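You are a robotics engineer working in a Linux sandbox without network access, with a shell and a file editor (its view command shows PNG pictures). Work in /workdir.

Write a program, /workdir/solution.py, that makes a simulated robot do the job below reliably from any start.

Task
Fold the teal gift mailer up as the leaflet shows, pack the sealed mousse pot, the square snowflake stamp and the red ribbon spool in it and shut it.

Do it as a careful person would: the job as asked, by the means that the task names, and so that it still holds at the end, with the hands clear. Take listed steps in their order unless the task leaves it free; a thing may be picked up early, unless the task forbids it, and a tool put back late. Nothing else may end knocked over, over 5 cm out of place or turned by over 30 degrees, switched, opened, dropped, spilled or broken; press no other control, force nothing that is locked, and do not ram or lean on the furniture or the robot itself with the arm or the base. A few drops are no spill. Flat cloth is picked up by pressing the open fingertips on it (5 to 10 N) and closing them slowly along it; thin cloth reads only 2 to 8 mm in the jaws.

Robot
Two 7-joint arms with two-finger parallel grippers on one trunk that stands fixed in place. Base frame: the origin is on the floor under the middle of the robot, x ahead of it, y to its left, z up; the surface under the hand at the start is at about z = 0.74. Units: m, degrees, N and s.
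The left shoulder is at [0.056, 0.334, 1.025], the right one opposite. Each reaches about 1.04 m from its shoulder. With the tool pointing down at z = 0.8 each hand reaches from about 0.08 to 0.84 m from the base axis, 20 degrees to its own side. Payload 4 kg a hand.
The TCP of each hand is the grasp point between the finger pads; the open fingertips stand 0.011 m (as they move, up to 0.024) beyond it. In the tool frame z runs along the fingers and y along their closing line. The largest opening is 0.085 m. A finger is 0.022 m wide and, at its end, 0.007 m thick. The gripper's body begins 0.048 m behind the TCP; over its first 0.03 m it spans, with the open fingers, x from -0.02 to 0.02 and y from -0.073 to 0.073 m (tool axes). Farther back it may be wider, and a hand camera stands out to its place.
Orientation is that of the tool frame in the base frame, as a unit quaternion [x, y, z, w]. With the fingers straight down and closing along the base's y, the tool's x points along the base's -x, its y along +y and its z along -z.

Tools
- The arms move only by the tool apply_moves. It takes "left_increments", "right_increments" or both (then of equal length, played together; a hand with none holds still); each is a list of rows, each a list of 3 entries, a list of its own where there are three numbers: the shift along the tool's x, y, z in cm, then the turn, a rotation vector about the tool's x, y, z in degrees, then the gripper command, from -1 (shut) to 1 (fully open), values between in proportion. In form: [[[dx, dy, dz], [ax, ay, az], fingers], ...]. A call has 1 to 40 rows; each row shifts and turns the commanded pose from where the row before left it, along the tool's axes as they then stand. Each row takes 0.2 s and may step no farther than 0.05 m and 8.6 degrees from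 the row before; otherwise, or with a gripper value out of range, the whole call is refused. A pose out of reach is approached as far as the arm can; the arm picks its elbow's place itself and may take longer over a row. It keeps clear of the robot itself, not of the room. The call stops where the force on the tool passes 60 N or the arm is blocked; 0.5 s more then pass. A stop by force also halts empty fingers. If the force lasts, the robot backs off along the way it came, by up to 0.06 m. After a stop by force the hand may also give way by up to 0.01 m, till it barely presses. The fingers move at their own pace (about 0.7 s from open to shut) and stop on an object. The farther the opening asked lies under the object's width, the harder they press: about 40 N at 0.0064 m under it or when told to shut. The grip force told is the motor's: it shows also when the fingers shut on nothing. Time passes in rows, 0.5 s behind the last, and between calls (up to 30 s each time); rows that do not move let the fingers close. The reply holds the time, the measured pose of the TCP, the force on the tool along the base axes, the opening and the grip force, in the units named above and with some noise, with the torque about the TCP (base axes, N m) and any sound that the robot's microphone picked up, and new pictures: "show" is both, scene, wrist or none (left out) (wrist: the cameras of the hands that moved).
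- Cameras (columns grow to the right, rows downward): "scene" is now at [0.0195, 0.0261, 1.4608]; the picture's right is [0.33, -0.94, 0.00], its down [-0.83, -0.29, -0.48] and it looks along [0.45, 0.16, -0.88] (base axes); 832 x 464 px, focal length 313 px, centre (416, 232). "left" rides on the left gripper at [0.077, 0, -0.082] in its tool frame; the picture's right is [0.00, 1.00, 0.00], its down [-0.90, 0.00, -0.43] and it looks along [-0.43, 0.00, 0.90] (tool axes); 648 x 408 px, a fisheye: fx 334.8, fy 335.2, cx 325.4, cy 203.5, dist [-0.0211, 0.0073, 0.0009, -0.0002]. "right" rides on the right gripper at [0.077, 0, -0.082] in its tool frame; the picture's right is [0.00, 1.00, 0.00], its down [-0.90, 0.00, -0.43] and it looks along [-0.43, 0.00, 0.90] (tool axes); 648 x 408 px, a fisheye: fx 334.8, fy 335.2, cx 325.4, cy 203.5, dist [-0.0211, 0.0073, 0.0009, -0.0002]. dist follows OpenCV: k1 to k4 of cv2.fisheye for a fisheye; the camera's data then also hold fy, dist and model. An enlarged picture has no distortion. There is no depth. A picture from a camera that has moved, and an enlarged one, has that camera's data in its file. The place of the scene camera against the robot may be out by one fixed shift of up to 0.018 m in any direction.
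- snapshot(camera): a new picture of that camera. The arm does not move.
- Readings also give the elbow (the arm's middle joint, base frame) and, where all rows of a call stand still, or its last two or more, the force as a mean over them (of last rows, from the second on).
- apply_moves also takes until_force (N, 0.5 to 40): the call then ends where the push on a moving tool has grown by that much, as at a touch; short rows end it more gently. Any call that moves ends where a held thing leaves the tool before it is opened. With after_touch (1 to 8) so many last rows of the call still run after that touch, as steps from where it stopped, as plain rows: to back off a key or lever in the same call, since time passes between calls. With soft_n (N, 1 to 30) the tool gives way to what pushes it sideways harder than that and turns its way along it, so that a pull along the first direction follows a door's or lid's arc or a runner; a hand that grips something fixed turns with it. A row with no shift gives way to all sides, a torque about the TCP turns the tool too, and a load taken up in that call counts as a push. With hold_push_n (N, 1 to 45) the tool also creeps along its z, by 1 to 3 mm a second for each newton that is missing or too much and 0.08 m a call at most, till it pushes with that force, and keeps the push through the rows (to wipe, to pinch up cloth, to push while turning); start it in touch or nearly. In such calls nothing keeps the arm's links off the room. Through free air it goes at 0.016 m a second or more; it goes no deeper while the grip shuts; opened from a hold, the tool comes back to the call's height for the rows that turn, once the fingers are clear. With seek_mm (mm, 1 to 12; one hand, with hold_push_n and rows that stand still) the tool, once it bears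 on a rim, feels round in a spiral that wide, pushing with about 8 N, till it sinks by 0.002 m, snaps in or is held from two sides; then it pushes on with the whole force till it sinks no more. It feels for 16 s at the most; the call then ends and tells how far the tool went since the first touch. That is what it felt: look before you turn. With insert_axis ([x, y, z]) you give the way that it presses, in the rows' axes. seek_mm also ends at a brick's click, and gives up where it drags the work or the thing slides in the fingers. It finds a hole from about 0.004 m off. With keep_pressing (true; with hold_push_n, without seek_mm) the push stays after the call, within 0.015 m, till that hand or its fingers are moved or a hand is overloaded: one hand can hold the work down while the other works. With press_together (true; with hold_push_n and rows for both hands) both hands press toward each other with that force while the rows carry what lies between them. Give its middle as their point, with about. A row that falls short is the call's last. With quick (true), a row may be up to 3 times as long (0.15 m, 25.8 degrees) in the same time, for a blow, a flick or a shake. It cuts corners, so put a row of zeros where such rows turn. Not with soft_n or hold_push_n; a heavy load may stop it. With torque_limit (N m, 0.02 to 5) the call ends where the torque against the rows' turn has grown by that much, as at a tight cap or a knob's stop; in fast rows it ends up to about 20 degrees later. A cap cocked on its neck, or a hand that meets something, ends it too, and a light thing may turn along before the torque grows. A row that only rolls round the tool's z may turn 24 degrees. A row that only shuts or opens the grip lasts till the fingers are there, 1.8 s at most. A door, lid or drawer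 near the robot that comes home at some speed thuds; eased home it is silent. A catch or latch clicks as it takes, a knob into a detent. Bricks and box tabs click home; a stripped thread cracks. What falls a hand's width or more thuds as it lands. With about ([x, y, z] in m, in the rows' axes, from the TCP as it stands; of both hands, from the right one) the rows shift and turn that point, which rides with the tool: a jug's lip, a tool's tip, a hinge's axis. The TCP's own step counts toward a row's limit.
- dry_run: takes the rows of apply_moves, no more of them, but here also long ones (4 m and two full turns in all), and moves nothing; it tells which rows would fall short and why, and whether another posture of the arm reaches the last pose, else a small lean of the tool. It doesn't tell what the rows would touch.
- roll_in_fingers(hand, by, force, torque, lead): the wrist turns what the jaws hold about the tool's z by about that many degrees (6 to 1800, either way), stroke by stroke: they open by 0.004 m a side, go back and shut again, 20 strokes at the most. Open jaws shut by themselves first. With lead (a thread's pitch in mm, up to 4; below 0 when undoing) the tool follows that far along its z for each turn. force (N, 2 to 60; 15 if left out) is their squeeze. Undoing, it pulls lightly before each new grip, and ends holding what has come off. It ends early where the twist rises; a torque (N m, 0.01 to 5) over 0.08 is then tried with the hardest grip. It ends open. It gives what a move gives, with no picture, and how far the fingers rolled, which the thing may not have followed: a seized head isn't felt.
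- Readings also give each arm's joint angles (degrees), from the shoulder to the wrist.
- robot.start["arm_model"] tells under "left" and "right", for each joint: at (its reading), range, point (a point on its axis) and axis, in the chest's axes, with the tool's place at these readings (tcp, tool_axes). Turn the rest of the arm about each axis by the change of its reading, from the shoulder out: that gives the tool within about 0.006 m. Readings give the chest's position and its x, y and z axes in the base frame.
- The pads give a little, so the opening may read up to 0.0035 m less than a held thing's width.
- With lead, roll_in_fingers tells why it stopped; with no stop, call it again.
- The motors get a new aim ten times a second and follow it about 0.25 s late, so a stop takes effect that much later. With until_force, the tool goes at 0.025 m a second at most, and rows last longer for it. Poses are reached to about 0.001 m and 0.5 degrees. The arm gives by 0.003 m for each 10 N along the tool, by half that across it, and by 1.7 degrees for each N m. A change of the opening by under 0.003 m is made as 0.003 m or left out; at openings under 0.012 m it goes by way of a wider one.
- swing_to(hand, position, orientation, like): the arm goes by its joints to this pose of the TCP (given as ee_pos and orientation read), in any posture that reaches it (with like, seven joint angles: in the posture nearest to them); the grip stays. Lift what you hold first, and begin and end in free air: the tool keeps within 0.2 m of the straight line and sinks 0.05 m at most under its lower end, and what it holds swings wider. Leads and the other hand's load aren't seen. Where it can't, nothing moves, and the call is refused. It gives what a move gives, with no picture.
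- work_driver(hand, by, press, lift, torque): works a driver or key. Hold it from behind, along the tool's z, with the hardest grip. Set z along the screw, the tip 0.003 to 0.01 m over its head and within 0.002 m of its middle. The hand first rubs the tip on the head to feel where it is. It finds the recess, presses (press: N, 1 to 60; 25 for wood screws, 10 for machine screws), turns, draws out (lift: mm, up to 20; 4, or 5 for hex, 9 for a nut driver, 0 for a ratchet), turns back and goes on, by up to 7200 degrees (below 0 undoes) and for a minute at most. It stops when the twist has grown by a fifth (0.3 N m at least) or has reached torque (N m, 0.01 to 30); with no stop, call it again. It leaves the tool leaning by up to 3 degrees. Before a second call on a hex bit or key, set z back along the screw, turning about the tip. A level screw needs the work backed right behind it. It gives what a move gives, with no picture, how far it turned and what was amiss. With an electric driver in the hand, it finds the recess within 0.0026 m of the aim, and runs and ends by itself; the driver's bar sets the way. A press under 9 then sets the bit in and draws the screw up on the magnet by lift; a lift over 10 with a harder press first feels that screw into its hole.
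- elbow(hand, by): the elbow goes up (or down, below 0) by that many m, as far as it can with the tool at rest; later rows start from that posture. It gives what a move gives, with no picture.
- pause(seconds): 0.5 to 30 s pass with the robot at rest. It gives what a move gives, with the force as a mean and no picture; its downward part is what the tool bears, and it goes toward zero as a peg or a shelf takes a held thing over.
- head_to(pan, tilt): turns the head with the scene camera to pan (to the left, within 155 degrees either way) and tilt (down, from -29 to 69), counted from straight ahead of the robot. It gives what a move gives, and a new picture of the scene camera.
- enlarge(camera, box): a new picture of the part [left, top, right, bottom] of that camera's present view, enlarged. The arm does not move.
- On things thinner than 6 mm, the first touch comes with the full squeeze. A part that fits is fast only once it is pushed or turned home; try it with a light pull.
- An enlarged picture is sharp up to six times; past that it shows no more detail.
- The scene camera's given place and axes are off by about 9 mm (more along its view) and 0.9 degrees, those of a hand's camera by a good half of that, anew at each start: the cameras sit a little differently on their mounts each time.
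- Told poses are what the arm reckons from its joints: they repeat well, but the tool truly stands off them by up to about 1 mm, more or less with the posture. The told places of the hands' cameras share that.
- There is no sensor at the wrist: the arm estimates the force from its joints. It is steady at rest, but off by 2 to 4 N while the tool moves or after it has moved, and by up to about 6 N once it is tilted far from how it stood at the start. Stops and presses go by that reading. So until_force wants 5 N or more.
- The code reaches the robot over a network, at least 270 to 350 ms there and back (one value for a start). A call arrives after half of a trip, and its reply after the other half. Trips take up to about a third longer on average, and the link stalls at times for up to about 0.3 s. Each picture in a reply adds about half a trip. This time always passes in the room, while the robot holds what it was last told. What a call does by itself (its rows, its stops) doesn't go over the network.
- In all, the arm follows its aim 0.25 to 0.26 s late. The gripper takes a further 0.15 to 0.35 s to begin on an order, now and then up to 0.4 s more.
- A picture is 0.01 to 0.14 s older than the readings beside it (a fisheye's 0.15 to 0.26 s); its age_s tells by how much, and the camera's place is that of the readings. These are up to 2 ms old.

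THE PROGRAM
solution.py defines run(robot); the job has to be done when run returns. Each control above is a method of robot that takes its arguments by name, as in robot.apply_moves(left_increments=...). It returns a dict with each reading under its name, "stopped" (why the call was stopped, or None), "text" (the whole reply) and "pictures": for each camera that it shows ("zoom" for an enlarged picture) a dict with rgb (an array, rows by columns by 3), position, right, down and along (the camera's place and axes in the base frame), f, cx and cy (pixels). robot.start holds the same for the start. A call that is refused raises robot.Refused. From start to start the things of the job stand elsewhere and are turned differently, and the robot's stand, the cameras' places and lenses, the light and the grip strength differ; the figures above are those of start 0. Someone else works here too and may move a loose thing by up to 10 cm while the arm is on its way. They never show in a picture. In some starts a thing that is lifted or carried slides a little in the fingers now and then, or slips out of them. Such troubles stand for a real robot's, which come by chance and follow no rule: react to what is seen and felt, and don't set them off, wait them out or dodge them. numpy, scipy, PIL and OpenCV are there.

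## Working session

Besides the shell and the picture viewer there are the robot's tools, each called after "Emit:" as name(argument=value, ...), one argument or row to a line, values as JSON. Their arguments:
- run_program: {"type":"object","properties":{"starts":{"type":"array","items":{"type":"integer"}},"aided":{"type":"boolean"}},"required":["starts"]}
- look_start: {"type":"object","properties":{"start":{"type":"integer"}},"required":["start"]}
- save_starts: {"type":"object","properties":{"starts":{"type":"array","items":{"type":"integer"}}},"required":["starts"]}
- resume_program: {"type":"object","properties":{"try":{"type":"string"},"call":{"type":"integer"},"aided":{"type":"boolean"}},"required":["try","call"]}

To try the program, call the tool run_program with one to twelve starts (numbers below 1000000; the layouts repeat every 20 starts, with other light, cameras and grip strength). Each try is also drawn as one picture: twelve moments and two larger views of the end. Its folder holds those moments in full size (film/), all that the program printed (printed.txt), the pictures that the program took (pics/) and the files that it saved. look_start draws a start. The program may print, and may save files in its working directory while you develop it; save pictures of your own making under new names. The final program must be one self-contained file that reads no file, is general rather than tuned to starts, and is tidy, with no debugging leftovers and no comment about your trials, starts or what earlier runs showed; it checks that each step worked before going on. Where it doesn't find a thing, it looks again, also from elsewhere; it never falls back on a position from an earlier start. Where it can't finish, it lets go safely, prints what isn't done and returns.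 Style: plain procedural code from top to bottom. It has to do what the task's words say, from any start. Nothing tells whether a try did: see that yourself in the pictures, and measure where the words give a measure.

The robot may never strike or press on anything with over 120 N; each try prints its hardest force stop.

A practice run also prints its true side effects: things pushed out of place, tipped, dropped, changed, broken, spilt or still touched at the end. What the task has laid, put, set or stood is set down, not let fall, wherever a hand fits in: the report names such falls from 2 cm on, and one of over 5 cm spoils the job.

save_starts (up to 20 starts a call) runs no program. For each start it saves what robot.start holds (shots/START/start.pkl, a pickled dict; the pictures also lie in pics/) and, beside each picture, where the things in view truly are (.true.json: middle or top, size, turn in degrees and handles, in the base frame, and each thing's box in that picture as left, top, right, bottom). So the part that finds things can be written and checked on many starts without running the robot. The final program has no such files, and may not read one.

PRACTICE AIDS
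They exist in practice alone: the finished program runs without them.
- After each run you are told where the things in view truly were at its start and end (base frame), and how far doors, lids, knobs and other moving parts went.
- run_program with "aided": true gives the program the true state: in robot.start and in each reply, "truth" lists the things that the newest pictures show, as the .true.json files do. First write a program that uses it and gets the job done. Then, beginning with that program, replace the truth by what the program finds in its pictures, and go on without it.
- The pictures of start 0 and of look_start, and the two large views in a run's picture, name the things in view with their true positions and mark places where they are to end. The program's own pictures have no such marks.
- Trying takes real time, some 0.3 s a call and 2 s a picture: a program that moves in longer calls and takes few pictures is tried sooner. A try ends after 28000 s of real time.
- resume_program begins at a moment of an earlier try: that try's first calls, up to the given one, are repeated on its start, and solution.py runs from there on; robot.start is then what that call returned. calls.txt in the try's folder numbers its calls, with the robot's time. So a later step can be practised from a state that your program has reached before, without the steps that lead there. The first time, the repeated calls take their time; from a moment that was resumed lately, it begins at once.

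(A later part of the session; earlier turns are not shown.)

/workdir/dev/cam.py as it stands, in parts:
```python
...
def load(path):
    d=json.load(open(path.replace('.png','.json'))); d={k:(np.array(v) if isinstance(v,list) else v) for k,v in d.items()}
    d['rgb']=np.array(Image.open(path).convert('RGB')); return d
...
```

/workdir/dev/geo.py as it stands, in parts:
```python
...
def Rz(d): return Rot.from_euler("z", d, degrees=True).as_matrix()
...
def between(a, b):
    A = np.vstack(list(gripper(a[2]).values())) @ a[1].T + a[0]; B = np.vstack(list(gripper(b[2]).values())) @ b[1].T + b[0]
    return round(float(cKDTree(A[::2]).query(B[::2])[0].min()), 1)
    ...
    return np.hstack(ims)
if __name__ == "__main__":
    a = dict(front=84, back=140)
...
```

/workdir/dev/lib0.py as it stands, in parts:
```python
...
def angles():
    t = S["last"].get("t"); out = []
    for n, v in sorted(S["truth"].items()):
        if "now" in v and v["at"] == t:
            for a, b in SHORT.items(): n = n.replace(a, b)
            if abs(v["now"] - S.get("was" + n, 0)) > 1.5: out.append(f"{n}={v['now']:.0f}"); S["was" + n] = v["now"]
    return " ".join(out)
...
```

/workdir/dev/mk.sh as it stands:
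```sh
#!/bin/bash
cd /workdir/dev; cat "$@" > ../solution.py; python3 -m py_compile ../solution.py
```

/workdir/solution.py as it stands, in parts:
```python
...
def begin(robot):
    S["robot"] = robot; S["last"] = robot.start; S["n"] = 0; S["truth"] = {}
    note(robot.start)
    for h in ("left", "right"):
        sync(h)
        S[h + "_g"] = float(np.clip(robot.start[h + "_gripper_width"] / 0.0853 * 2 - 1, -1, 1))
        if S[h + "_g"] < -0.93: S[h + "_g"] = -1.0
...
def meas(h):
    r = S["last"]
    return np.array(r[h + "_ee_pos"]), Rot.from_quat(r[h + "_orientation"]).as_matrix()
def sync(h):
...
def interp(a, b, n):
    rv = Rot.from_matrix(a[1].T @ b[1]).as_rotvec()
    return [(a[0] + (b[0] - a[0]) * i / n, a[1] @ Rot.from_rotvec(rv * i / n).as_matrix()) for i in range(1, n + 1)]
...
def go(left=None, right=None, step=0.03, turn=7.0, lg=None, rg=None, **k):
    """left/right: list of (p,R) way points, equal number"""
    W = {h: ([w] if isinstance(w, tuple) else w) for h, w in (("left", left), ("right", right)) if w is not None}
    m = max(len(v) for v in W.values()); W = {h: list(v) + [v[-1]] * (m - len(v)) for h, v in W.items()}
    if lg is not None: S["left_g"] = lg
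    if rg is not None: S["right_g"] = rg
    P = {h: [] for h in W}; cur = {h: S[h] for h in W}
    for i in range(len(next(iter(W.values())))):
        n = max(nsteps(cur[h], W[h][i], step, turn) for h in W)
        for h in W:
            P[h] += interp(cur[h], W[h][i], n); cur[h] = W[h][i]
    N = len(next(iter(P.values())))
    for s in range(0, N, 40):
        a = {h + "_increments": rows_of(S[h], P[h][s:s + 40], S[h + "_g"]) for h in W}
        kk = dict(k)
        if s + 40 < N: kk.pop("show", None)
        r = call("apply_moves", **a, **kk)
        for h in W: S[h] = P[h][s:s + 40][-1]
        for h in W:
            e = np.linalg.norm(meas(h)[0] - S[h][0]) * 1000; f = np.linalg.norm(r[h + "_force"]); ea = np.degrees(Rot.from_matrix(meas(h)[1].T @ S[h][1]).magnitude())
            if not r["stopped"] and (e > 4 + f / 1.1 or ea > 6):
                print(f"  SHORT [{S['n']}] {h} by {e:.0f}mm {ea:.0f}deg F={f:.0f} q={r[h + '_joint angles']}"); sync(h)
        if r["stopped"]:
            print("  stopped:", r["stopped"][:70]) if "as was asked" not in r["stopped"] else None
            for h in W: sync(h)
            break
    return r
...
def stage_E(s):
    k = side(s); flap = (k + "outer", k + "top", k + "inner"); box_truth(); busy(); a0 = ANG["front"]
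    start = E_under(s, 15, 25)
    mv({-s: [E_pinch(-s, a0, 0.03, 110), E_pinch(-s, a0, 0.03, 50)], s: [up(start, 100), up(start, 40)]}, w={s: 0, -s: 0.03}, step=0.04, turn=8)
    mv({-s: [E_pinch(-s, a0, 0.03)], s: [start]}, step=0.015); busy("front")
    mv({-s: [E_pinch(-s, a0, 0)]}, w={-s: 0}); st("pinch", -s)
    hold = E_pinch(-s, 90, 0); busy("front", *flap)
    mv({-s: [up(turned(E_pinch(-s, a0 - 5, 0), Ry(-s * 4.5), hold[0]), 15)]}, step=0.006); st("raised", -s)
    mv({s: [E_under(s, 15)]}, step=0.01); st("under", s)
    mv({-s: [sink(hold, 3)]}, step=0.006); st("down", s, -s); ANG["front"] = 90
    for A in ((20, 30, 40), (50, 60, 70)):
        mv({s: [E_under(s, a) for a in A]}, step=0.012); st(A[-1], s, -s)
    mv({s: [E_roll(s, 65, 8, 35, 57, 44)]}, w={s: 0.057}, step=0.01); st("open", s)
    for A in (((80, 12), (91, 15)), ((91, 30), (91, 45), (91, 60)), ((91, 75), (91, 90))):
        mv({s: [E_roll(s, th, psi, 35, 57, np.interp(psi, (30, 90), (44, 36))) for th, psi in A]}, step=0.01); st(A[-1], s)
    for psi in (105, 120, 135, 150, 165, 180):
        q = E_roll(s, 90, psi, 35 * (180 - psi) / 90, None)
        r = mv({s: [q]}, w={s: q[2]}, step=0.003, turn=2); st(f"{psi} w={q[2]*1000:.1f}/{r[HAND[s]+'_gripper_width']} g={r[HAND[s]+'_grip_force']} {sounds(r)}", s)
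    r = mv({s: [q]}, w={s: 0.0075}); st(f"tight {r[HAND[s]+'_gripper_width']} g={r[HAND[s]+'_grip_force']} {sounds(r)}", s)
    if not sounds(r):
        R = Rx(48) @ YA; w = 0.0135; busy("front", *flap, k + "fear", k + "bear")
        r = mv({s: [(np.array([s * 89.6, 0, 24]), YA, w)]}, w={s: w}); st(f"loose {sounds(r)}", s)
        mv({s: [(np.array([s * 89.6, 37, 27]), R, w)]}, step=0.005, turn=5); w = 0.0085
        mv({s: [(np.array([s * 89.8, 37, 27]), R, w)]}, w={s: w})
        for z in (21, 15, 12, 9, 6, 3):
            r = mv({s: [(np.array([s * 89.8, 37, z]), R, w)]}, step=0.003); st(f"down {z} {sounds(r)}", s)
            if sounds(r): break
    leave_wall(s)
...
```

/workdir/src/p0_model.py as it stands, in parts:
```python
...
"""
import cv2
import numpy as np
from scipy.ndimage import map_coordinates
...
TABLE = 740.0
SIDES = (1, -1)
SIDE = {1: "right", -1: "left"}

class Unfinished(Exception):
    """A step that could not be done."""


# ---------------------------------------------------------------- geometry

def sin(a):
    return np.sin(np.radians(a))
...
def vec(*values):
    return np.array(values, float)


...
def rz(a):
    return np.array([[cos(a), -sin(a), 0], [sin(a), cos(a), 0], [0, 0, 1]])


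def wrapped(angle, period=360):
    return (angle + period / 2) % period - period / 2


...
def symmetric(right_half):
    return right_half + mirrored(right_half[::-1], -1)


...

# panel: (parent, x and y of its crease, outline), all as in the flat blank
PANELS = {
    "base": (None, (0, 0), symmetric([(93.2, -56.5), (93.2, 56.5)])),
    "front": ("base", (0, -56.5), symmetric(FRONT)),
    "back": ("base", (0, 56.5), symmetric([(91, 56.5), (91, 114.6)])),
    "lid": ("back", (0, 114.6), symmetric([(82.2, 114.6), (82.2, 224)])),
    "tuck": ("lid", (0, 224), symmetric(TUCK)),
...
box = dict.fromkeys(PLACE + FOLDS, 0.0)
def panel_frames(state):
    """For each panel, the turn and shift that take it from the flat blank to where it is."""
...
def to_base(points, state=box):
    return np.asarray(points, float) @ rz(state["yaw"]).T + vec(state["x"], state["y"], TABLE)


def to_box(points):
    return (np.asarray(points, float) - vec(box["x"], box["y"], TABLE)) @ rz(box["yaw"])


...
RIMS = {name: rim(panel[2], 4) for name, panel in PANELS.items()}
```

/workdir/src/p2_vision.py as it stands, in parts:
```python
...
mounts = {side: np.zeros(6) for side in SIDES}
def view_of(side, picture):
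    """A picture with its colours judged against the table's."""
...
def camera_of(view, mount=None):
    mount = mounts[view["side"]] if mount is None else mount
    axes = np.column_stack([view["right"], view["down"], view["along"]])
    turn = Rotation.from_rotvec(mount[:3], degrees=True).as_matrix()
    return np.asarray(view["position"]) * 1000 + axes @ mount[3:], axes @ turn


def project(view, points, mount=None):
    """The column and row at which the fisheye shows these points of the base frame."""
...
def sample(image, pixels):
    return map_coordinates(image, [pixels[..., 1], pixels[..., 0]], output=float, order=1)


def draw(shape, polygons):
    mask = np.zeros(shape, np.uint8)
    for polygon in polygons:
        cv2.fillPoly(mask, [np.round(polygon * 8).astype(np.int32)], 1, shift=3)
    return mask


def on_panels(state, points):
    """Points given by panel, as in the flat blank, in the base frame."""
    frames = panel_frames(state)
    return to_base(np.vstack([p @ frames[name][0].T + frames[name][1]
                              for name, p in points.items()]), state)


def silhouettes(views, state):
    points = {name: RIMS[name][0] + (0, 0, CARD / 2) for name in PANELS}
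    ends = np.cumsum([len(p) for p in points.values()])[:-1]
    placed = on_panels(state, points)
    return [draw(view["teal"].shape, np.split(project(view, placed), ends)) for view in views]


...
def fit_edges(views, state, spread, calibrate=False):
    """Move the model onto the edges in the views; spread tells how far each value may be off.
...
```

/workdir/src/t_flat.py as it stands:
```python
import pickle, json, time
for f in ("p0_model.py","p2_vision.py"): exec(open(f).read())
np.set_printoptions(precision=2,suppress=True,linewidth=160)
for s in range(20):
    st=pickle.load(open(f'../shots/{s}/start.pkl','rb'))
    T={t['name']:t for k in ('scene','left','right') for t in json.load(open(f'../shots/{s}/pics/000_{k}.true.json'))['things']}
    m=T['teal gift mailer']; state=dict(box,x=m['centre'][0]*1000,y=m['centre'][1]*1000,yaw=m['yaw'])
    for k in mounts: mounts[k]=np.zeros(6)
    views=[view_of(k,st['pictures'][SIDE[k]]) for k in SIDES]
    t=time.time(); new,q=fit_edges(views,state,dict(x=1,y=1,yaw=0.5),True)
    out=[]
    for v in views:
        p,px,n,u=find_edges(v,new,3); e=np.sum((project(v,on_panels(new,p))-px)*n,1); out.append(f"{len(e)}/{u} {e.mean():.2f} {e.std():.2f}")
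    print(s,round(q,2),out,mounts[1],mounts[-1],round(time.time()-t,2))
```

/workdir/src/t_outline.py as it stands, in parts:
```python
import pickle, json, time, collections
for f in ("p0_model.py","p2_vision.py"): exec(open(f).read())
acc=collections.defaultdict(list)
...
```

```bash
cd /workdir/src; python3 - <<'EOF'
s=open('p0_model.py').read()
a=s.index('EAR = ['); b=s.index('# panel: (parent')
s=s[:a]+'''EAR = [(90, 59.6), (139, 59.6), (142.4, 63.6), (142.4, 96.3), (118, 110.3), (90, 112.5)]
OUTER = [(93.2, -57.6), (151.2, -57.6), (151.2, 57.6), (93.2, 57.6)]
TOP = [(151.2, -53.4), (158, -53.4), (158, 53.4), (151.2, 53.4)]
INNER = [(158, 53.4), (214.4, 50.5), (214.4, 40), (215.7, 39), (215.7, 20), (214.4, 19)]
WING = [(82, 117), (88, 118), (99.5, 124), (112.3, 135.5), (121.6, 148.4), (128.4, 160.5),
        (130.4, 170), (130.4, 199.8), (82, 217.4)]
FRONT = [(90.5, -56.5), (90.5, -114.6), (11.7, -114.6), (10, -108.8), (5.8, -104.7), (0.1, -103.4)]
TUCK = [(76.8, 224), (76.8, 253), (75.3, 261.3), (70.9, 268.5), (63.5, 273.4), (55, 275)]

'''+s[b:]
s=s.replace('symmetric([(91, 56.5), (91, 114.6)])','symmetric([(90.5, 56.5), (90.5, 114.6)])')
open('p0_model.py','w').write(s)
EOF
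python3 t_outline.py | awk '{print substr($0,1,330)}'; python3 t_flat.py | head -4
```

```text
back: (90,113)+0.0 
back ear: (92,112)-0.1 (95,112)-0.3 (99,112)-0.3 (102,112)-0.3 (106,111)-0.2 (109,111)-0.2 (113,111)-0.2 (116,110)-0.4 (120,109)-0.4 (123,108)-0.3 (126,106)-0.3 (129,104)-0.2 (132,102)-0.2 (135,101)-0.2 (138,99)-0.1 (141,97)-0.5 (142,63)-1.2 (142,65)-0.5 (142,69)-0.3 (142,73)-0.3 (142,76)-0.4 (142,80)-0.3 (142,84)-0.3 (142,87)-0
front: (0,-103)+0.5 (2,-104)+0.2 (4,-104)+0.3 (7,-106)+0.5 (9,-108)+0.4 (10,-110)+0.4 (11,-113)-0.3 (14,-115)-0.4 (18,-115)-0.2 (22,-115)-0.2 (26,-115)-0.3 (29,-115)-0.2 (33,-115)-0.3 (37,-115)-0.2 (41,-115)-0.3 (45,-115)-0.3 (49,-115)-0.2 (53,-115)-0.2 (57,-115)-0.2 (61,-115)-0.2 (65,-115)-0.2 (69,-115)-0.3 (73,-115)-0.3 (77,-1
front ear: (92,-112)+0.6 (95,-112)-0.0 (99,-112)-0.0 (102,-112)-0.0 (106,-111)+0.0 (109,-111)+0.1 (113,-111)+0.1 (116,-110)+0.0 (120,-109)-0.1 (123,-108)+0.1 (126,-106)+0.2 (129,-104)+0.1 (132,-102)+0.3 (135,-101)+0.3 (138,-99)+0.2 (141,-97)-0.0 (142,-63)-1.0 (142,-94)-0.2 (142,-91)+0.1 (142,-87)+0.1 (142,-84)+0.0 (142,-80)+0.0 
inner: (160,-53)-0.1 (160,53)-0.3 (164,-53)+0.1 (164,53)-0.2 (167,-53)-0.0 (167,53)-0.1 (171,-53)+0.1 (171,53)-0.1 (175,-52)+0.1 (175,52)-0.1 (179,-52)+0.1 (179,52)-0.2 (182,-52)+0.1 (182,52)-0.1 (186,-52)+0.1 (186,52)-0.1 (190,-52)+0.0 (190,52)-0.1 (194,-52)-0.0 (194,52)-0.1 (198,-51)+0.1 (198,51)-0.2 (201,-51)+0.0 (201,51)-0.1
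lid: (76,224)+1.7 (80,224)-0.4 (82,117)+2.2 (82,218)+0.5 (82,222)-0.5 
outer: (142,58)-0.4 (145,-58)+0.0 (145,58)-0.2 (149,-58)-0.2 (149,58)-0.4 (151,-56)+0.7 (151,56)+0.5 
top: (153,-53)+1.3 (153,53)+0.8 (156,-53)+0.1 (156,53)-0.2 
tuck: (2,275)+0.0 (6,275)+0.1 (10,275)+0.2 (14,275)+0.2 (18,275)+0.3 (22,275)+0.3 (26,275)+0.2 (30,275)+0.4 (33,275)+0.3 (37,275)+0.2 (41,275)+0.2 (45,275)+0.2 (49,275)+0.3 (53,275)+0.2 (56,275)+0.2 (59,274)+0.1 (62,274)-0.0 (65,273)+0.1 (67,271)+0.2 (70,269)-0.1 (72,267)-0.2 (73,265)+0.1 (75,262)-0.0 (76,260)-0.1 (76,257)+0.1 (
wing: (84,217)+0.3 (88,215)-0.0 (89,119)-0.5 (91,214)-0.0 (92,120)+0.0 (95,213)+0.0 (95,122)+0.2 (98,123)+0.1 (99,211)+0.1 (101,125)+0.1 (102,210)+0.2 (103,127)+0.3 (106,130)+0.4 (106,209)+0.3 (108,132)+0.1 (110,207)+0.2 (111,134)-0.2 (114,137)-0.2 (114,206)+0.2 (116,140)+0.0 (117,204)+0.3 (118,144)-0.0 (120,147)-0.1 (121,203)+0
0 1.0 ['293/294 -0.02 0.32', '423/424 0.01 0.30'] [-0.24 -0.21  0.61  4.39  0.69  5.92] [ 0.34  0.05 -0.2  -1.17  3.69  3.31] 0.25
1 1.0 ['266/266 -0.02 0.32', '390/390 0.01 0.26'] [-0.16  0.37 -0.72 -1.02 -5.45 -2.63] [ -0.37  -0.66   0.06   5.49   4.53 -10.47] 0.25
2 1.0 ['230/230 0.00 0.30', '329/329 -0.01 0.23'] [-0.1  -0.23  0.01 -4.53  7.02  5.45] [-0.19 -0.67 -0.15 -3.3   0.87 -6.54] 0.24
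3 1.0 ['313/313 0.06 0.30', '413/414 0.07 0.33'] [ 0.31 -0.19  0.04 -2.77 -2.97 -3.51] [ -0.06  -0.22  -0.11   0.27  -2.96 -12.68] 0.23
```

```bash
cd /workdir/src; cat > t_items.py <<'EOF'
import pickle, json, time
for f in ("p0_model.py","p2_vision.py"): exec(open(f).read())
rows=[]
for s in (0,3,8,11,13,14):
    st=pickle.load(open(f'../shots/{s}/start.pkl','rb'))
    T={t['name']:t for k in ('scene','left','right') for t in json.load(open(f'../shots/{s}/pics/000_{k}.true.json'))['things']}
    m=T['teal gift mailer']; state=dict(box,x=m['centre'][0]*1000,y=m['centre'][1]*1000,yaw=m['yaw'])
    for k in mounts: mounts[k]=np.zeros(6)
    views=[view_of(k,st['pictures'][SIDE[k]]) for k in SIDES]
    new,q=fit_edges(views,state,dict(x=1,y=1,yaw=0.5),True)
    row=[]
    for v in views:
      for n in ('sealed mousse pot','square snowflake stamp','red ribbon spool'):
        c=np.array(T[n]['centre'])*1000; g=np.arange(-40,40,0.5); X,Y=np.meshgrid(g,g)
        P=np.stack([c[0]-Y,c[1]-X,np.full_like(X,764)],-1); uv=project(v,P).astype(np.float32)
        im=np.clip(cv2.remap(v['rgb'],uv[...,0],uv[...,1],cv2.INTER_CUBIC),0,255).astype(np.uint8); cv2.circle(im,(80,80),46,(0,255,0),1); row.append(im)
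    rows.append(np.hstack(row))
cv2.imwrite('/tmp/m.png',np.vstack(rows)[...,::-1])
M=np.vstack(rows).astype(int)
for r in range(6): print([M[r*160+y,x].tolist() for x,y in ((80,55),(80,105),(80,38),(38,80),(215,55),(265,105),(400,70),(400,42))])
EOF
python3 t_items.py
```

```text
[[0, 0, 0], [0, 0, 0], [0, 0, 0], [0, 0, 0], [173, 153, 119], [171, 150, 123], [173, 69, 77], [215, 215, 215]]
[[209, 178, 102], [205, 174, 99], [105, 104, 102], [140, 140, 141], [204, 181, 146], [219, 198, 168], [144, 67, 71], [239, 229, 231]]
[[180, 153, 87], [181, 155, 87], [75, 79, 87], [80, 83, 89], [177, 156, 127], [150, 135, 109], [164, 67, 76], [225, 226, 224]]
[[177, 149, 87], [153, 128, 71], [95, 96, 99], [89, 86, 84], [197, 175, 138], [209, 189, 159], [172, 62, 70], [228, 229, 229]]
[[175, 149, 85], [0, 0, 0], [82, 86, 92], [71, 73, 74], [182, 167, 144], [177, 156, 128], [175, 59, 70], [218, 219, 217]]
[[150, 124, 70], [161, 134, 75], [82, 80, 76], [75, 77, 78], [193, 170, 134], [197, 178, 151], [139, 65, 70], [228, 223, 223]]
```

View /tmp/m.png

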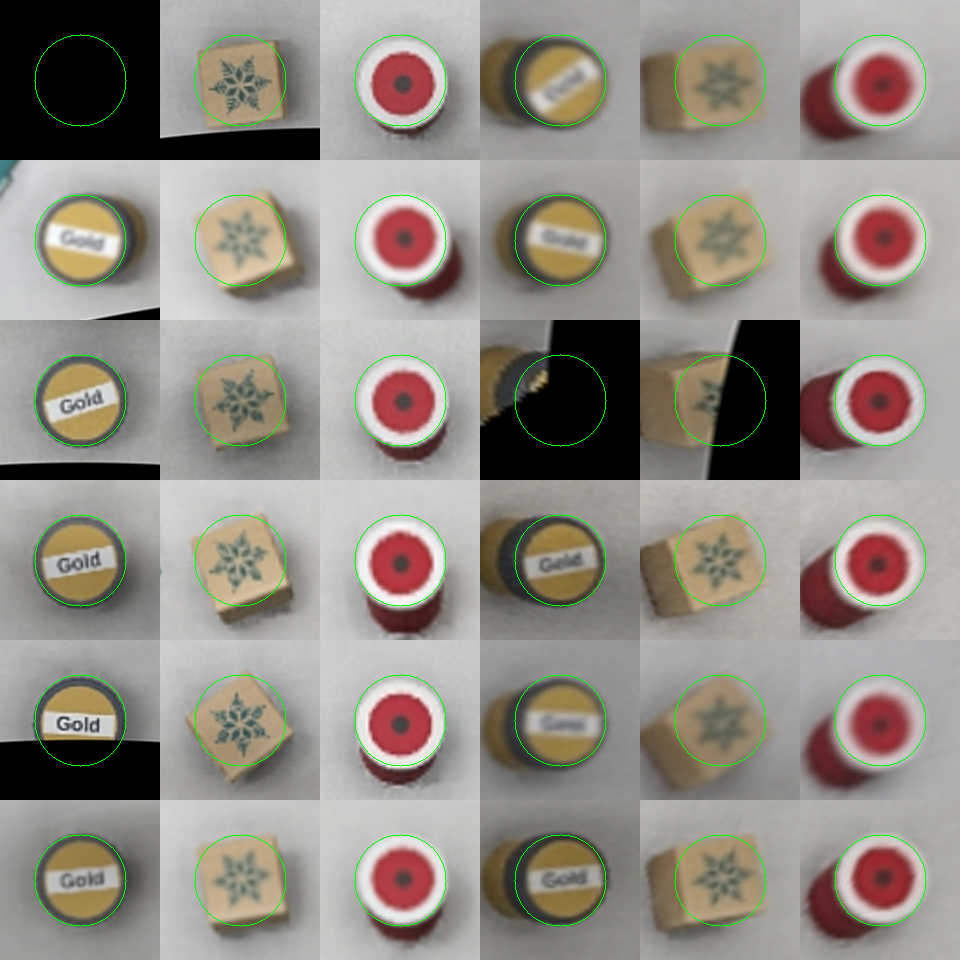

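```bash
cd /workdir/src; df -h /workdir | tail -1; nproc; python3 - <<'EOF'
s=open('p0_model.py').read()
s=s.replace('import cv2\n','import re\nfrom collections import namedtuple\n\nimport cv2\n',1)
s=s.replace('''class Unfinished(Exception):
    """A step that could not be done."""
''','''class Unfinished(Exception):
    """A step that could not be done."""


class Interrupted(Exception):
    """A motion that was broken off; the step is tried anew after a fresh look."""
''')
open('p0_model.py','w').write(s)
EOF
cat > p1_motion.py <<'EOF'


# ---------------------------------------------------------------- moving the hands

OPEN = 85.3
SHOULDER = {1: vec(56, -334), -1: vec(56, 334)}
DOWN = np.diag([-1.0, 1.0, -1.0])
ALONG = rz(90) @ DOWN                     # fingers down, closing along x, camera at the front
ACROSS = {1: DOWN, -1: rz(180) @ DOWN}    # fingers down, closing along y, camera on the inner side
TIP_PROFILE = [(4, 0), (6.5, 2.5), (13, 7)]    # half thickness of the shut fingers, and how far up
TIP = np.array([(x, sign * y, -up) for x in (-11, 11) for sign in SIDES for y, up in TIP_PROFILE])

# The middle of the finger tips and the tool's axes, in the mailer's frame, and the opening.
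Pose = namedtuple("Pose", "tip axes gap")

robot = None
readings = {}
aims = {}    # for each hand, the place and axes of the TCP as last commanded, in the base frame
gaps = {}    # and its opening


def call(tool, **arguments):
    reply = getattr(robot, tool)(**arguments)
    readings.update(reply)
    return reply


def reading(side, name):
    return np.asarray(readings[f"{SIDE[side]}_{name}"], float)


def measured(side):
    return reading(side, "ee_pos") * 1000, Rotation.from_quat(reading(side, "orientation")).as_matrix()


def beyond_tcp(gap):
    """The finger tips swing forward as they close."""
    return np.sqrt(57.5 ** 2 - (37 - (OPEN - gap) / 2) ** 2) - 33


def tcp_of(pose):
    axes = rz(box["yaw"]) @ pose.axes
    return to_base(pose.tip) - axes[:, 2] * beyond_tcp(pose.gap), axes


def present(side):
    place, axes = aims[side]
    return Pose(to_box(place + axes[:, 2] * beyond_tcp(gaps[side])), rz(-box["yaw"]) @ axes, gaps[side])


def moved(pose, x=0, y=0, z=0):
    return pose._replace(tip=pose.tip + (x, y, z))


def backed(pose, distance):
    return pose._replace(tip=pose.tip - pose.axes[:, 2] * distance)


def opened(pose, gap):
    return pose._replace(gap=gap)


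def turned(pose, turn, about):
    return Pose(about + turn @ (pose.tip - about), turn @ pose.axes, pose.gap)


def carried(pose, state):
    """Where a pose goes if it rides along while the mailer moves to the place in state."""
    return Pose(to_box(to_base(pose.tip, state)), rz(state["yaw"] - box["yaw"]) @ pose.axes, pose.gap)


def touching(point, normal, axes):
    """The shut fingers, resting on the face through this point."""
    return Pose(vec(*point) + vec(*normal) * (-TIP @ axes.T @ normal).max(), axes, 0)


def behind(panel, x, y, axes, angles):
    """The shut fingers against the outside of a panel, with some creases at the given angles."""
    turn, shift = panel_frames({**box, **angles})[panel]
    return touching(turn @ (x, y, 0) + shift, -turn[:, 2], axes)


def difference(a, b):
    return b[0] - a[0], Rotation.from_matrix(a[1].T @ b[1]).as_rotvec(degrees=True)


def subdivided(stations, step, turn):
    """Evenly spaced poses of the hands from their aims through the stations."""
    path, last = [], aims
    for station in stations:
        changes = {side: difference(last[side], station[side]) for side in station}
        count = max(1, *(int(np.ceil(max(np.linalg.norm(shift) / step, np.linalg.norm(spin) / turn)))
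                         for shift, spin in changes.values()))
        for share in np.arange(1, count + 1) / count:
            path.append({side: (last[side][0] + shift * share, last[side][1]
                                @ Rotation.from_rotvec(spin * share, degrees=True).as_matrix())
                         for side, (shift, spin) in changes.items()})
        last = station
    return path


def rows_for(side, path):
    rows, last = [], aims[side]
    for station in path:
        shift, spin = difference(last, station[side])
        rows.append([(shift @ last[1] / 10).tolist(), spin.tolist(), gaps[side] / OPEN * 2 - 1])
        last = station[side]
    return rows


def astray(side):
    shift, spin = difference(measured(side), aims[side])
    give = np.linalg.norm(reading(side, "force")) / 1.1
    return np.linalg.norm(shift) > 4 + give or np.linalg.norm(spin) > 6


def move(ways, step=40, turn=8, holding=False):
    """Take each hand through its poses, with the opening of its last one; returns what was told.

    step and turn are the most that a hand does in one row. With holding, losing what the
    fingers hold breaks the motion off.
    """
    ways = {side: [way] if isinstance(way, Pose) else way for side, way in ways.items()}
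    gaps.update({side: float(np.clip(way[-1].gap, 0, OPEN)) for side, way in ways.items()})
    stations = [{side: tcp_of(way[min(i, len(way) - 1)]) for side, way in ways.items()}
                for i in range(max(map(len, ways.values())))]
    told, setbacks = "", 0
    while stations:
        path = subdivided(stations, step, turn)
        part, stations = path[:40], path[40:]
        reply = call("apply_moves", **{f"{SIDE[side]}_increments": rows_for(side, part) for side in ways})
        told += reply["text"]
        aims.update(part[-1])
        stopped = reply["stopped"]
        short = [side for side in ways if stopped or astray(side)]
        aims.update({side: measured(side) for side in short})
        if stopped and (holding or "left the tool" not in stopped):
            raise Interrupted(stopped)
        if short:
            setbacks += 1
            row = re.search(r"row (\d+)", stopped or "")
            stations = path[min(int(row[1]), len(part)) - 1 if row else len(part) - 1:]
        if setbacks > 3:
            raise Interrupted("a hand does not get to its place")
    return told


def wait(seconds):
    call("pause", seconds=seconds)
EOF
cat > p3_see.py <<'EOF'


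def overlap(views, state):
    """How well the model covers what is teal and leaves the table bare."""
    return sum(float(view["evidence"][shape > 0].sum())
               for view, shape in zip(views, silhouettes(views, state)))


def scanned(views, state, choices):
    """The state with the best of several sets of values."""
    return max((dict(state, **choice) for choice in choices), key=lambda trial: overlap(views, trial))


# ---------------------------------------------------------------- the table and what is on it

# name: (width, height)
POT, STAMP, SPOOL = "mousse pot", "snowflake stamp", "ribbon spool"
SIZES = {POT: (46, 25), STAMP: (40, 24), SPOOL: (44, 23)}
CELL = 5
GRID = np.stack(np.meshgrid(np.arange(100.0, 1100, CELL), np.arange(-700.0, 950, CELL), [TABLE],
                            indexing="ij"), axis=-1)[:, :, 0]

# The table's front edge, and points of whatever else is teal.
room = {"edge": 0.0, "clutter": np.zeros((0, 3))}
items = {}    # name: (middle in the base frame, turn) as last seen


def disc(radius):
    return cv2.getStructuringElement(cv2.MORPH_ELLIPSE, (2 * radius + 1,) * 2)


def photo(side):
    view = view_of(side, call("snapshot", camera=SIDE[side])["pictures"][SIDE[side]])
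    return with_evidence(view)


def with_evidence(view):
    """Mark each pixel as mailer (1), table (-1) or neither; other teal things count as neither."""
    spots = np.round(project(view, room["clutter"])).astype(int)
    spots = spots[np.all((spots >= 0) & (spots < view["teal"].shape[::-1]), axis=1)]
    hidden = np.zeros(view["teal"].shape, np.uint8)
    hidden[spots[:, 1], spots[:, 0]] = 1
    clear = cv2.dilate(hidden, disc(8)) == 0
    teal, table = view["teal"] & clear, view["table"] & clear
    return dict(view, teal=teal, table=table, evidence=teal.astype(np.int8) - table)


def from_above(views, kind):
    """The cells of the grid that any view shows to be of this kind."""
    return np.any([sample(view[kind], project(view, GRID)) > 0.5 for view in views], axis=0)


def footprint(state, origin, shape):
    points = on_panels(state, {name: RIMS[name][0] for name in PANELS})
    ends = np.cumsum([len(RIMS[name][0]) for name in PANELS])[:-1]
    return draw(shape, np.split((points[:, 1::-1] - origin[1::-1]) / CELL, ends))


def find_blank(views):
    """Search the whole table for the flat blank; returns its state and how well it fits."""
    evidence = from_above(views, "teal").astype(np.float32) - from_above(views, "table")
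    best = (-np.inf, None)
    for yaw in range(-180, 180, 5):
        state = dict(dict.fromkeys(box, 0.0), yaw=yaw)
        shape = footprint(state, vec(-320, -320), (129, 129))
        kernel = 1.5 * shape - 0.5 * cv2.dilate(shape, disc(5))
        score = cv2.filter2D(evidence, -1, kernel, borderType=cv2.BORDER_CONSTANT)
        x, y, _ = GRID[np.unravel_index(score.argmax(), score.shape)]
        best = max(best, (score.max(), dict(state, x=x, y=y)), key=lambda pair: pair[0])
    return fit_edges(views, best[1], {"x": 20, "y": 20, "yaw": 5}, calibrate=True)


def map_room(views):
    """Note the table's front edge; returns how far each cell is from any obstacle."""
    blank = cv2.dilate(footprint(box, GRID[0, 0], GRID.shape[:2]), disc(3)) > 0
    table, teal = from_above(views, "table"), from_above(views, "teal")
    near = np.abs(GRID[0, :, 1] - box["y"]) < 350
    bare = np.mean((table | blank)[:, near], axis=1) > 0.6
    row = int((box["x"] - GRID[0, 0, 0]) / CELL)
    while row > 0 and bare[row - 1]:
        row -= 1
    room["edge"] = GRID[row, 0, 0]
    teal = cv2.morphologyEx((teal & ~blank).astype(np.uint8), cv2.MORPH_OPEN, disc(1)) > 0
    room["clutter"] = np.vstack([GRID[teal], GRID[teal & ~table] + (0, 0, 50)])
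    things = (teal | ~table & ~blank) & (GRID[..., 0] > room["edge"] + 20)
    things = cv2.morphologyEx(things.astype(np.uint8), cv2.MORPH_OPEN, disc(1))
    return cv2.distanceTransform(1 - things, cv2.DIST_L2, 5) * CELL


def find_item(view, name, around, radius):
    """An item's middle and turn, if the view shows it within radius of a place."""
    cell, (width, height) = 1.5, SIZES[name]
    steps = np.arange(-radius - 75, radius + 75, cell)
    grid = np.stack(np.meshgrid(around[0] + steps, around[1] + steps, [TABLE + height / 2],
                                indexing="ij"), axis=-1)[:, :, 0]
    pixels = project(view, grid).astype(np.float32)
    red, green, blue = cv2.split(cv2.remap(view["rgb"], pixels, None, cv2.INTER_LINEAR))
    warm = (red > 45) & (green > 0.72 * red) & (green < 0.96 * red)
    colours = {POT: warm & (blue < 0.58 * red),
               STAMP: warm & (blue >= 0.58 * red) & (blue < 0.86 * red),
               SPOOL: (red > 45) & (green < 0.6 * red) & (blue > 0.9 * green)}
    colours = {key: cv2.morphologyEx(mask.astype(np.float32), cv2.MORPH_OPEN, disc(1))
               for key, mask in colours.items()}

    def mean(image, size):
        return cv2.blur(image, (int(size / cell) | 1,) * 2)

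    own, others = colours[name], sum(colours.values()) - colours[name]
    score = mean(own, 44) - 0.7 * mean(others, 44) - 1.2 * mean(own, 130)
    score[(np.hypot(*np.meshgrid(steps, steps)) > radius) | (grid[..., 0] < room["edge"] + 15)] = 0
    if score.max() < 0.12:
        return None
    middle = grid[np.unravel_index(score.argmax(), score.shape)]
    blob = (own + (name == STAMP) * colours[POT] > 0) & (np.linalg.norm(grid - middle, axis=2) < 42)
    parts = cv2.connectedComponents(cv2.dilate(blob.astype(np.uint8), disc(2)))[1]
    blob &= np.isin(parts, parts[blob & (own > 0) & (np.linalg.norm(grid - middle, axis=2) < 30)])
    shape = draw(blob.shape, [cv2.convexHull(np.argwhere(blob)[:, ::-1].astype(np.int32))[:, 0]]) > 0
    middle, eye = grid[shape].mean(axis=0), camera_of(view)[0]
    if not 600 < shape.sum() * cell ** 2 < 4000:
        return None

    def cube_overlap(turn):
        corners = np.array([(x, y, z) for x in SIDES for y in SIDES for z in SIDES])
        rays = middle + corners * (width / 2, width / 2, height / 2) @ rz(turn).T - eye
        flat = eye + rays * (middle[2] - eye[2]) / rays[:, 2:]
        hull = cv2.convexHull(((flat - grid[0, 0])[:, 1::-1] / cell).astype(np.float32))[:, 0]
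        return -np.sum(draw(shape.shape, [hull]) != shape)

    return middle, max(range(-45, 45, 2), key=cube_overlap) if name == STAMP else 0


def note_items(views):
    """Take each item's place from the view that shows it most nearly from above."""
    for name in SIZES:
        sights = [(find_item(view, name, (600, 100), 600), camera_of(view)[0]) for view in views]
        sights = [(np.linalg.norm((found[0] - eye)[:2]), found) for found, eye in sights if found]
        if sights:
            items[name] = min(sights, key=lambda sight: sight[0])[1]
EOF
cat > t_map.py <<'EOF'
import pickle, json, time
for f in ("p0_model.py","p1_motion.py","p2_vision.py","p3_see.py"): exec(open(f).read())
np.set_printoptions(precision=1,suppress=True,linewidth=160)
ims=[]
for s in range(20):
    st=pickle.load(open(f'../shots/{s}/start.pkl','rb'))
    T={t['name']:t for k in ('scene','left','right') for t in json.load(open(f'../shots/{s}/pics/000_{k}.true.json'))['things']}
    m=T['teal gift mailer']
    for k in mounts: mounts[k]=np.zeros(6)
    room['edge']=0; items.clear()
    views=[view_of(k,st['pictures'][SIDE[k]]) for k in SIDES]
    t=time.time(); new,q=find_blank(views); box.update(new); d=map_room(views); note_items(views)
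    out=[]
    for n,tn in ((POT,'sealed mousse pot'),(STAMP,'square snowflake stamp'),(SPOOL,'red ribbon spool')):
        out.append(((items[n][0]-np.array(T[tn]['centre'])*1000)[:2].round(0).tolist(), wrapped(items[n][1]-T[tn]['yaw'],90) if n==STAMP else '') if n in items else None)
    print(s,round(q,2),np.array([new['x']-m['centre'][0]*1000,new['y']-m['centre'][1]*1000,wrapped(new['yaw']-m['yaw'])]),room['edge'],out,round(time.time()-t,1))
EOF
python3 t_map.py
```

```text
/dev/vda        252G  1.7G   80G   3% /
2
0 1.0 [-5.3 -1.7  0.3] 300.0 [None, ([-7.0, -1.0], 3.0), ([-1.0, -2.0], '')] 2.4
1 1.0 [ 4.5 -2.8  0.1] 315.0 [([3.0, -1.0], ''), ([6.0, -3.0], -2.0), ([4.0, -5.0], '')] 1.7
2 1.0 [-3.9  4.9 -0.4] 285.0 [([-5.0, -10.0], ''), ([5.0, 5.0], 12.0), ([-1.0, 5.0], '')] 1.8
3 1.0 [7.3 1.4 0.2] 315.0 [([5.0, 6.0], ''), ([8.0, 1.0], 1.0), ([8.0, -1.0], '')] 1.6
4 1.0 [-2.9  5.3  0.3] 360.0 [([-2.0, 5.0], ''), ([-0.0, 5.0], 4.0), ([-2.0, 4.0], '')] 1.6
5 1.0 [-3.1  4.7  0.8] 370.0 [([1.0, 5.0], ''), ([1.0, 5.0], 2.0), ([-2.0, 5.0], '')] 1.6
6 1.0 [ 2.4 -1.9  0.3] 325.0 [None, ([2.0, -4.0], 1.0), ([6.0, -4.0], '')] 1.5
7 1.0 [-1.7  1.3  0.2] 340.0 [None, ([-1.0, 0.0], -3.0), ([3.0, 3.0], '')] 1.4
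8 1.0 [-3.3  0.7 -0.3] 315.0 [([-5.0, 0.0], ''), ([-3.0, -1.0], -1.0), ([-4.0, -1.0], '')] 1.6
9 1.0 [ 0.3 -5.6 -0.1] 360.0 [([2.0, -2.0], ''), ([2.0, -5.0], -1.0), ([-1.0, -7.0], '')] 1.9
10 1.0 [-5.9  0.6  0.2] 330.0 [([-8.0, -16.0], ''), ([-5.0, 2.0], -1.0), ([-5.0, -0.0], '')] 2.3
11 1.0 [-2.7  1.1  0. ] 360.0 [([-3.0, 2.0], ''), ([-1.0, 2.0], 0.0), ([-4.0, 1.0], '')] 2.5
12 1.0 [-1.3 -0.3  0.9] 345.0 [None, ([3.0, -1.0], 4.0), ([6.0, 0.0], '')] 2.3
13 0.99 [-5.3  3.3  0.3] 305.0 [([-4.0, -9.0], ''), ([-4.0, 3.0], -4.0), ([-6.0, 4.0], '')] 2.1
14 1.0 [4.6 0.6 0.3] 365.0 [([5.0, -0.0], ''), ([7.0, 0.0], 0.0), ([5.0, -1.0], '')] 1.6
15 1.0 [-5.4  0.8 -0.4] 300.0 [None, ([-6.0, 1.0], 1.0), ([-3.0, 2.0], '')] 1.9
16 1.0 [ 3.2 -3.6  0.6] 335.0 [None, ([6.0, -3.0], 0.0), ([9.0, 0.0], '')] 1.5
17 1.0 [-3.3  5.5  0.1] 305.0 [None, ([-3.0, 3.0], 3.0), ([-1.0, 7.0], '')] 1.6
18 1.0 [ 3.  -3.7  0. ] 365.0 [([4.0, -2.0], ''), ([4.0, -4.0], 1.0), ([3.0, -5.0], '')] 1.6
19 1.0 [ 2.7  2.  -0.4] 340.0 [None, ([4.0, 2.0], -3.0), ([4.0, 2.0], '')] 1.4
```

```bash
cd /workdir/src; cat > p4_look.py <<'EOF'


# ---------------------------------------------------------------- looking

POSTURE = [-20, 33, -50, 82, 24, 78, 148]    # elbow up and out, for either arm


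def lookout(side):
    return Pose(vec(side * 175, 40, 270), ry(side * 25) @ rx(-10) @ ALONG, OPEN)


def parked(side, gap=0):
    return Pose(vec(side * 210, -40, 130), ry(side * 15) @ ALONG, gap)


def take_posture(side, pose):
    place, axes = tcp_of(pose)
    call("swing_to", hand=SIDE[side], position=(place / 1000).tolist(),
         orientation=Rotation.from_matrix(axes).as_quat().tolist(), like=POSTURE)
    aims[side] = measured(side)


def survey():
    """Find the blank, the items and the free part of the table; returns the clearance map."""
    box.update(x=500, y=130, yaw=-90)
    for side in (-1, 1):
        take_posture(side, Pose(vec(side * 220, 0, 290), ALONG, OPEN))
    for outward in (0, 130, -60):
        views = []
        for y, tilt in ((-60, -25), (40, 8)):
            move({side: Pose(vec(side * (220 + outward), y, 290), rx(tilt) @ ALONG, OPEN) for side in SIDES})
            views += [photo(side) for side in SIDES]
        state, share = find_blank(views)
        if share > 0.7:
            box.update(state)
            clearance = map_room(views)
            note_items(views)
            return clearance
    raise Unfinished("the flat mailer was not found")


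def locate(views, changed=()):
    """Update the mailer from these views; the changed creases may stand at any angle."""
    spread = {**dict.fromkeys(FOLDS, 2), **dict.fromkeys(changed, 10), "x": 10, "y": 10, "yaw": 4}
    state = dict(box)
    for wide in (False, True):
        if wide:
            shifts = range(-132, 133, 22)
            state = scanned(views, box, [{"x": box["x"] + x, "y": box["y"] + y, "yaw": box["yaw"] + a}
                                         for x in shifts for y in shifts for a in (-24, 0, 24)])
        for size in (8, 3):
            for key in PLACE:
                state = scanned(views, state, [{key: state[key] + size * i / (2 if key == "yaw" else 1)}
                                               for i in (0, -1, 1, -2, 2, -3, 3)])
            for key in changed:
                angles = sorted(range(0, 130, size), key=lambda a: abs(a - state[key]))
                state = scanned(views, state, [{key: a} for a in angles if size == 8 or abs(a - state[key]) < 13])
        state, share = fit_edges(views, state, spread)
        if share > 0.7:
            box.update(state)
            return True
    return False


def look(expected=None):
    """Measure the mailer with both hand cameras; expected gives the creases that were worked on."""
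    expected = expected or {}
    box.update(expected)
    for offset in ((0, 0, 0), (0, -60, 30), (0, 30, 60)):
        move({side: moved(lookout(side), *offset) for side in SIDES})
        aims.update({side: measured(side) for side in SIDES})
        views = [photo(side) for side in SIDES]
        if locate(views, list(expected)):
            return views
    raise Unfinished("the mailer is lost from sight")


def calibrate():
    """Learn how the cameras sit on the hands, from the flat blank seen from all round."""
    for _ in range(3):
        views = look()
        for side in SIDES:
            for y, z, spin in ((50, 190, 90), (30, 170, 180)):
                move({side: Pose(vec(side * 45, y, z), ry(side * 10) @ rz(-side * spin) @ ALONG, OPEN)})
                views.append(photo(side))
            move({side: [Pose(vec(side * 100, 40, 230), ACROSS[side], OPEN), lookout(side)]})
        state, share = fit_edges(views, box, {"x": 20, "y": 20, "yaw": 5}, calibrate=True)
        if share > 0.85:
            box.update(state)
            return
    raise Unfinished("the pictures of the flat mailer do not agree")


def approach(ways):
    """Move up to the mailer, and make sure that it still is where it was seen."""
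    move(ways)
    views = [photo(side) for side in ways]
    wrong = known = 0
    for view, shape in zip(views, silhouettes(views, box)):
        wrong += np.sum(view["table"] & (cv2.erode(shape, disc(12)) > 0))
        wrong += np.sum(view["teal"] & (cv2.dilate(shape, disc(12)) == 0))
        known += np.sum(view["teal"] | (shape > 0))
    return wrong / max(known, 1)
EOF
cat > p5_fold.py <<'EOF'


# ---------------------------------------------------------------- placing the mailer

def work_place(clearance):
    """Where the blank can be turned, and lie with its front wall toward the robot."""
    edge = room["edge"]

    def cost(x, y):
        row, column = ((vec(x + 80, y) - GRID[0, 0, :2]) / CELL).astype(int)
        flaps = min(clearance[row - 16, column + side * 45] for side in SIDES)
        return (abs(x - 480) + abs(y - 140) + 20 * max(0, 265 - clearance[row, column])
                + 5 * max(0, 55 - flaps))

    x, y = min(((x, y) for x in np.arange(edge + 145, edge + 200, 10) for y in range(0, 300, 10)),
               key=lambda place: cost(*place))
    return dict(box, x=x, y=y, yaw=-90)


def off_place(goal, shift, turn):
    return (np.hypot(goal["x"] - box["x"], goal["y"] - box["y"]) > shift
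            or abs(wrapped(goal["yaw"] - box["yaw"])) > turn)


def drag_blank(goal):
    """One stroke toward the goal, with open fingers pressed on a side flap."""
    middle = vec(0, 80, 0)
    turn = np.clip(1.08 * wrapped(goal["yaw"] - box["yaw"]), -85, 85)
    states = []
    for shift, spin in ((0, 0), (0.5, 0), (1, 0), *((1, share) for share in np.linspace(0.2, 1, 5))):
        yaw = box["yaw"] + turn * spin
        x, y, _ = to_base(middle) + shift * (to_base(middle, goal) - to_base(middle)) - rz(yaw) @ middle
        states.append({"x": x, "y": y, "yaw": yaw})

    def strain(choice):
        side, flap = choice
        spots = np.array([to_base((122 * flap, 0, 0), state)[:2] for state in states])
        return np.max(np.abs(np.linalg.norm(spots - SHOULDER[side], axis=1) - 480)
                      + 0.7 * np.maximum(0, side * (spots[:, 1] - goal["y"]))
                      + 10 * np.maximum(0, room["edge"] + 50 - spots[:, 0]))

    side, flap = min(((side, flap) for side in SIDES for flap in SIDES), key=strain)
    roll = wrapped(box["yaw"] + turn / 2 + side * 110, 180) - side * 110 - turn / 2

    def above(x, y, z, spin):
        return Pose(to_box((x, y, TABLE + z)), rz(spin - box["yaw"]) @ DOWN, OPEN)

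    press = Pose(vec(122 * flap, 0, -5), rz(roll - box["yaw"]) @ DOWN, OPEN)
    move({side: [above(*to_base(press.tip)[:2], 220, roll / 2), moved(press, z=40)],
          -side: above(goal["x"], goal["y"] + side * 330, 290, 0)})
    move({side: moved(press, z=13)})
    move({side: press}, step=4)
    move({side: [carried(press, state) for state in states]}, step=20, turn=5)
    end = present(side)
    move({side: moved(end, z=30)}, step=10)
    move({side: above(*to_base(end.tip)[:2], 220, (roll + turn) / 2)})
    box.update(states[-1])
    move({side: above(goal["x"], goal["y"] - side * 220, 290, 0) for side in SIDES})
    state, share = find_blank([photo(side) for side in SIDES])
    if share > 0.7:
        box.update(state)


def at_front(side, angle, gap):
    """The fingers astride the front wall while it stands at this angle."""
    upright = Pose(vec(side * 40, -56.5, 28), ry(side * 22) @ ACROSS[side], gap)
    return turned(upright, rx(90 - angle), vec(0, -56.5, CARD / 2))


def shift_box(goal):
    """Slide the mailer to the goal by its front wall."""
    grip = at_front(1, box["front"], 30)
    approach({1: [parked(1), backed(grip, 100), backed(grip, 45)]})
    move({1: grip}, step=15)
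    move({1: opened(grip, 0)})
    move({1: carried(opened(grip, 0), goal)}, step=12, turn=3)
    box.update({key: goal[key] for key in PLACE})
    move({1: grip})
    move({1: [backed(grip, 100), parked(1, 30)]})
    look()


# ---------------------------------------------------------------- front and back walls

def pressing(x, y, axes):
    """The shut fingers resting on the card that lies on the table."""
    return touching((x, y, CARD), (0, 0, 1), axes)


def hooked(crease, outward, length, angle, axes, depth, push):
    """The open hand with one pad against the edge of a wall, which is raised by angle.

    The finger tip reaches past the edge by depth, and is aimed toward the crease by push.
    """
    def radial(a):
        return vec(0, outward * cos(a), sin(a))

    edge = vec(*crease, CARD / 2) + length * radial(angle) + CARD / 2 * radial(angle - 90)
    tilt = np.degrees(np.arctan2(-axes[1, 2] * outward, -axes[2, 2]))
    tip = edge - depth * radial(max(angle, 90 - tilt)) - push * radial(min(angle, 30))
    return Pose(tip - axes[:, 1] * np.sign(axes[1, 1] * outward) * OPEN / 2, axes, OPEN)


def raise_front(effort):
    """Lift the flat front wall by friction on its edge, take it anew from below and fold it over."""
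    def hook(angle, push, depth, tilt=18):
        axes = ry(np.interp(angle, (55, 90), (0, 18))) @ rx(tilt) @ ACROSS[1]
        return hooked((np.interp(angle, (55, 90), (25, 55)), -56.5), -1, 58.7, angle, axes, depth, push)

    hold, start, push = pressing(0, 10, ry(-27) @ rx(-24) @ ALONG), hook(0, -7, 1.2, 6), 11 + 1.5 * effort
    approach({-1: [moved(hold, z=80), moved(hold, z=12)], 1: [moved(start, z=80), moved(start, z=12)]})
    move({-1: moved(hold, z=-17), 1: start}, step=4)
    if box["front"] < 12:
        move({-1: moved(hold, y=-7, z=-17), 1: hook(0, push, 1.2, 6)}, step=3)
        move({1: [hook(angle, push, 1.2, 6) for angle in range(4, 50, 4)]}, step=4)
        move({-1: moved(hold, y=-2, z=-17), 1: [hook(48, -8, 0, 6), hook(30, -8, 0)]}, step=10)
    move({1: hook(14, -8, 12)}, step=10)
    move({1: [hook(angle, np.interp(angle, (30, 60), (6, 3)), 12) for angle in (14, 20, 25, 30, 35, 40)]}, step=6)
    move({1: [hook(angle, np.interp(angle, (30, 60), (6, 3)), 12) for angle in (*range(50, 140, 10), 141)]}, step=10)
    wait(5 + 3 * effort)
    move({1: [hook(angle, 0, 12) for angle in range(125, 60, -15)]}, step=15)
    move({1: moved(hook(65, 0, 12), 20, -10, 70), -1: moved(hold, z=90)})
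    look({"front": 82})


def raise_back(effort):
    """The same for the back wall, which is taken by the far edge of the lid's left wing."""
    def hook(angle, push, depth, tilt=18):
        axes = (ry(-np.interp(angle, (55, 80), (0, 12))) @ rz(np.interp(angle, (55, 80), (20, 0)))
                @ rx(-tilt) @ ACROSS[-1])
        return hooked((-107, 56.5), 1, 151.7, angle, axes, depth, push)

    hold, start, push = pressing(10, 10, ry(33) @ ALONG), hook(0, -7, 1.2, 6), 5 + 1.5 * effort
    approach({1: [moved(hold, z=90), moved(hold, z=12)], -1: [moved(start, z=90), moved(start, z=12)]})
    move({1: moved(hold, z=-14), -1: start}, step=4)
    if box["back"] < 6:
        move({-1: hook(0, push, 1.2, 6)}, step=3)
        move({-1: [hook(angle, push, 1.2, 6) for angle in (2, 4, 7, *range(10, 45, 5))]}, step=10)
        move({-1: [hook(angle, -10, 0, 18 - 0.3 * angle) for angle in (40, 30, 20, 10)]}, step=20)
    move({-1: hook(6, -10, 14)}, step=20)
    move({-1: [hook(angle, np.interp(angle, (30, 60), (4, 0)), np.interp(angle, (30, 60), (14, 20)))
               for angle in (6, *range(10, 45, 5), 50, 60, 70, 78)]}, step=12)
    wait(2)
    move({-1: [hook(angle, 0, 20) for angle in (70, 60, 50, 40, 32)]}, step=20)
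    aside = pressing(138, 0, ry(35) @ ALONG)    # the lid needs the room over the base
    move({1: [moved(hold, z=12), moved(aside, z=12)]}, step=30)
    move({1: moved(aside, z=-12)}, step=4)
    move({-1: [hook(angle, 0, 22) for angle in (*range(40, 150, 10), 147)]}, step=20)
    wait(8 + 3 * effort)
    move({-1: [hook(angle, 0, 22) for angle in (*range(130, 70, -10), 75)]}, step=25)
    move({-1: moved(hook(75, 0, 22), -90, 0, 20), 1: moved(aside, x=40, z=80)})
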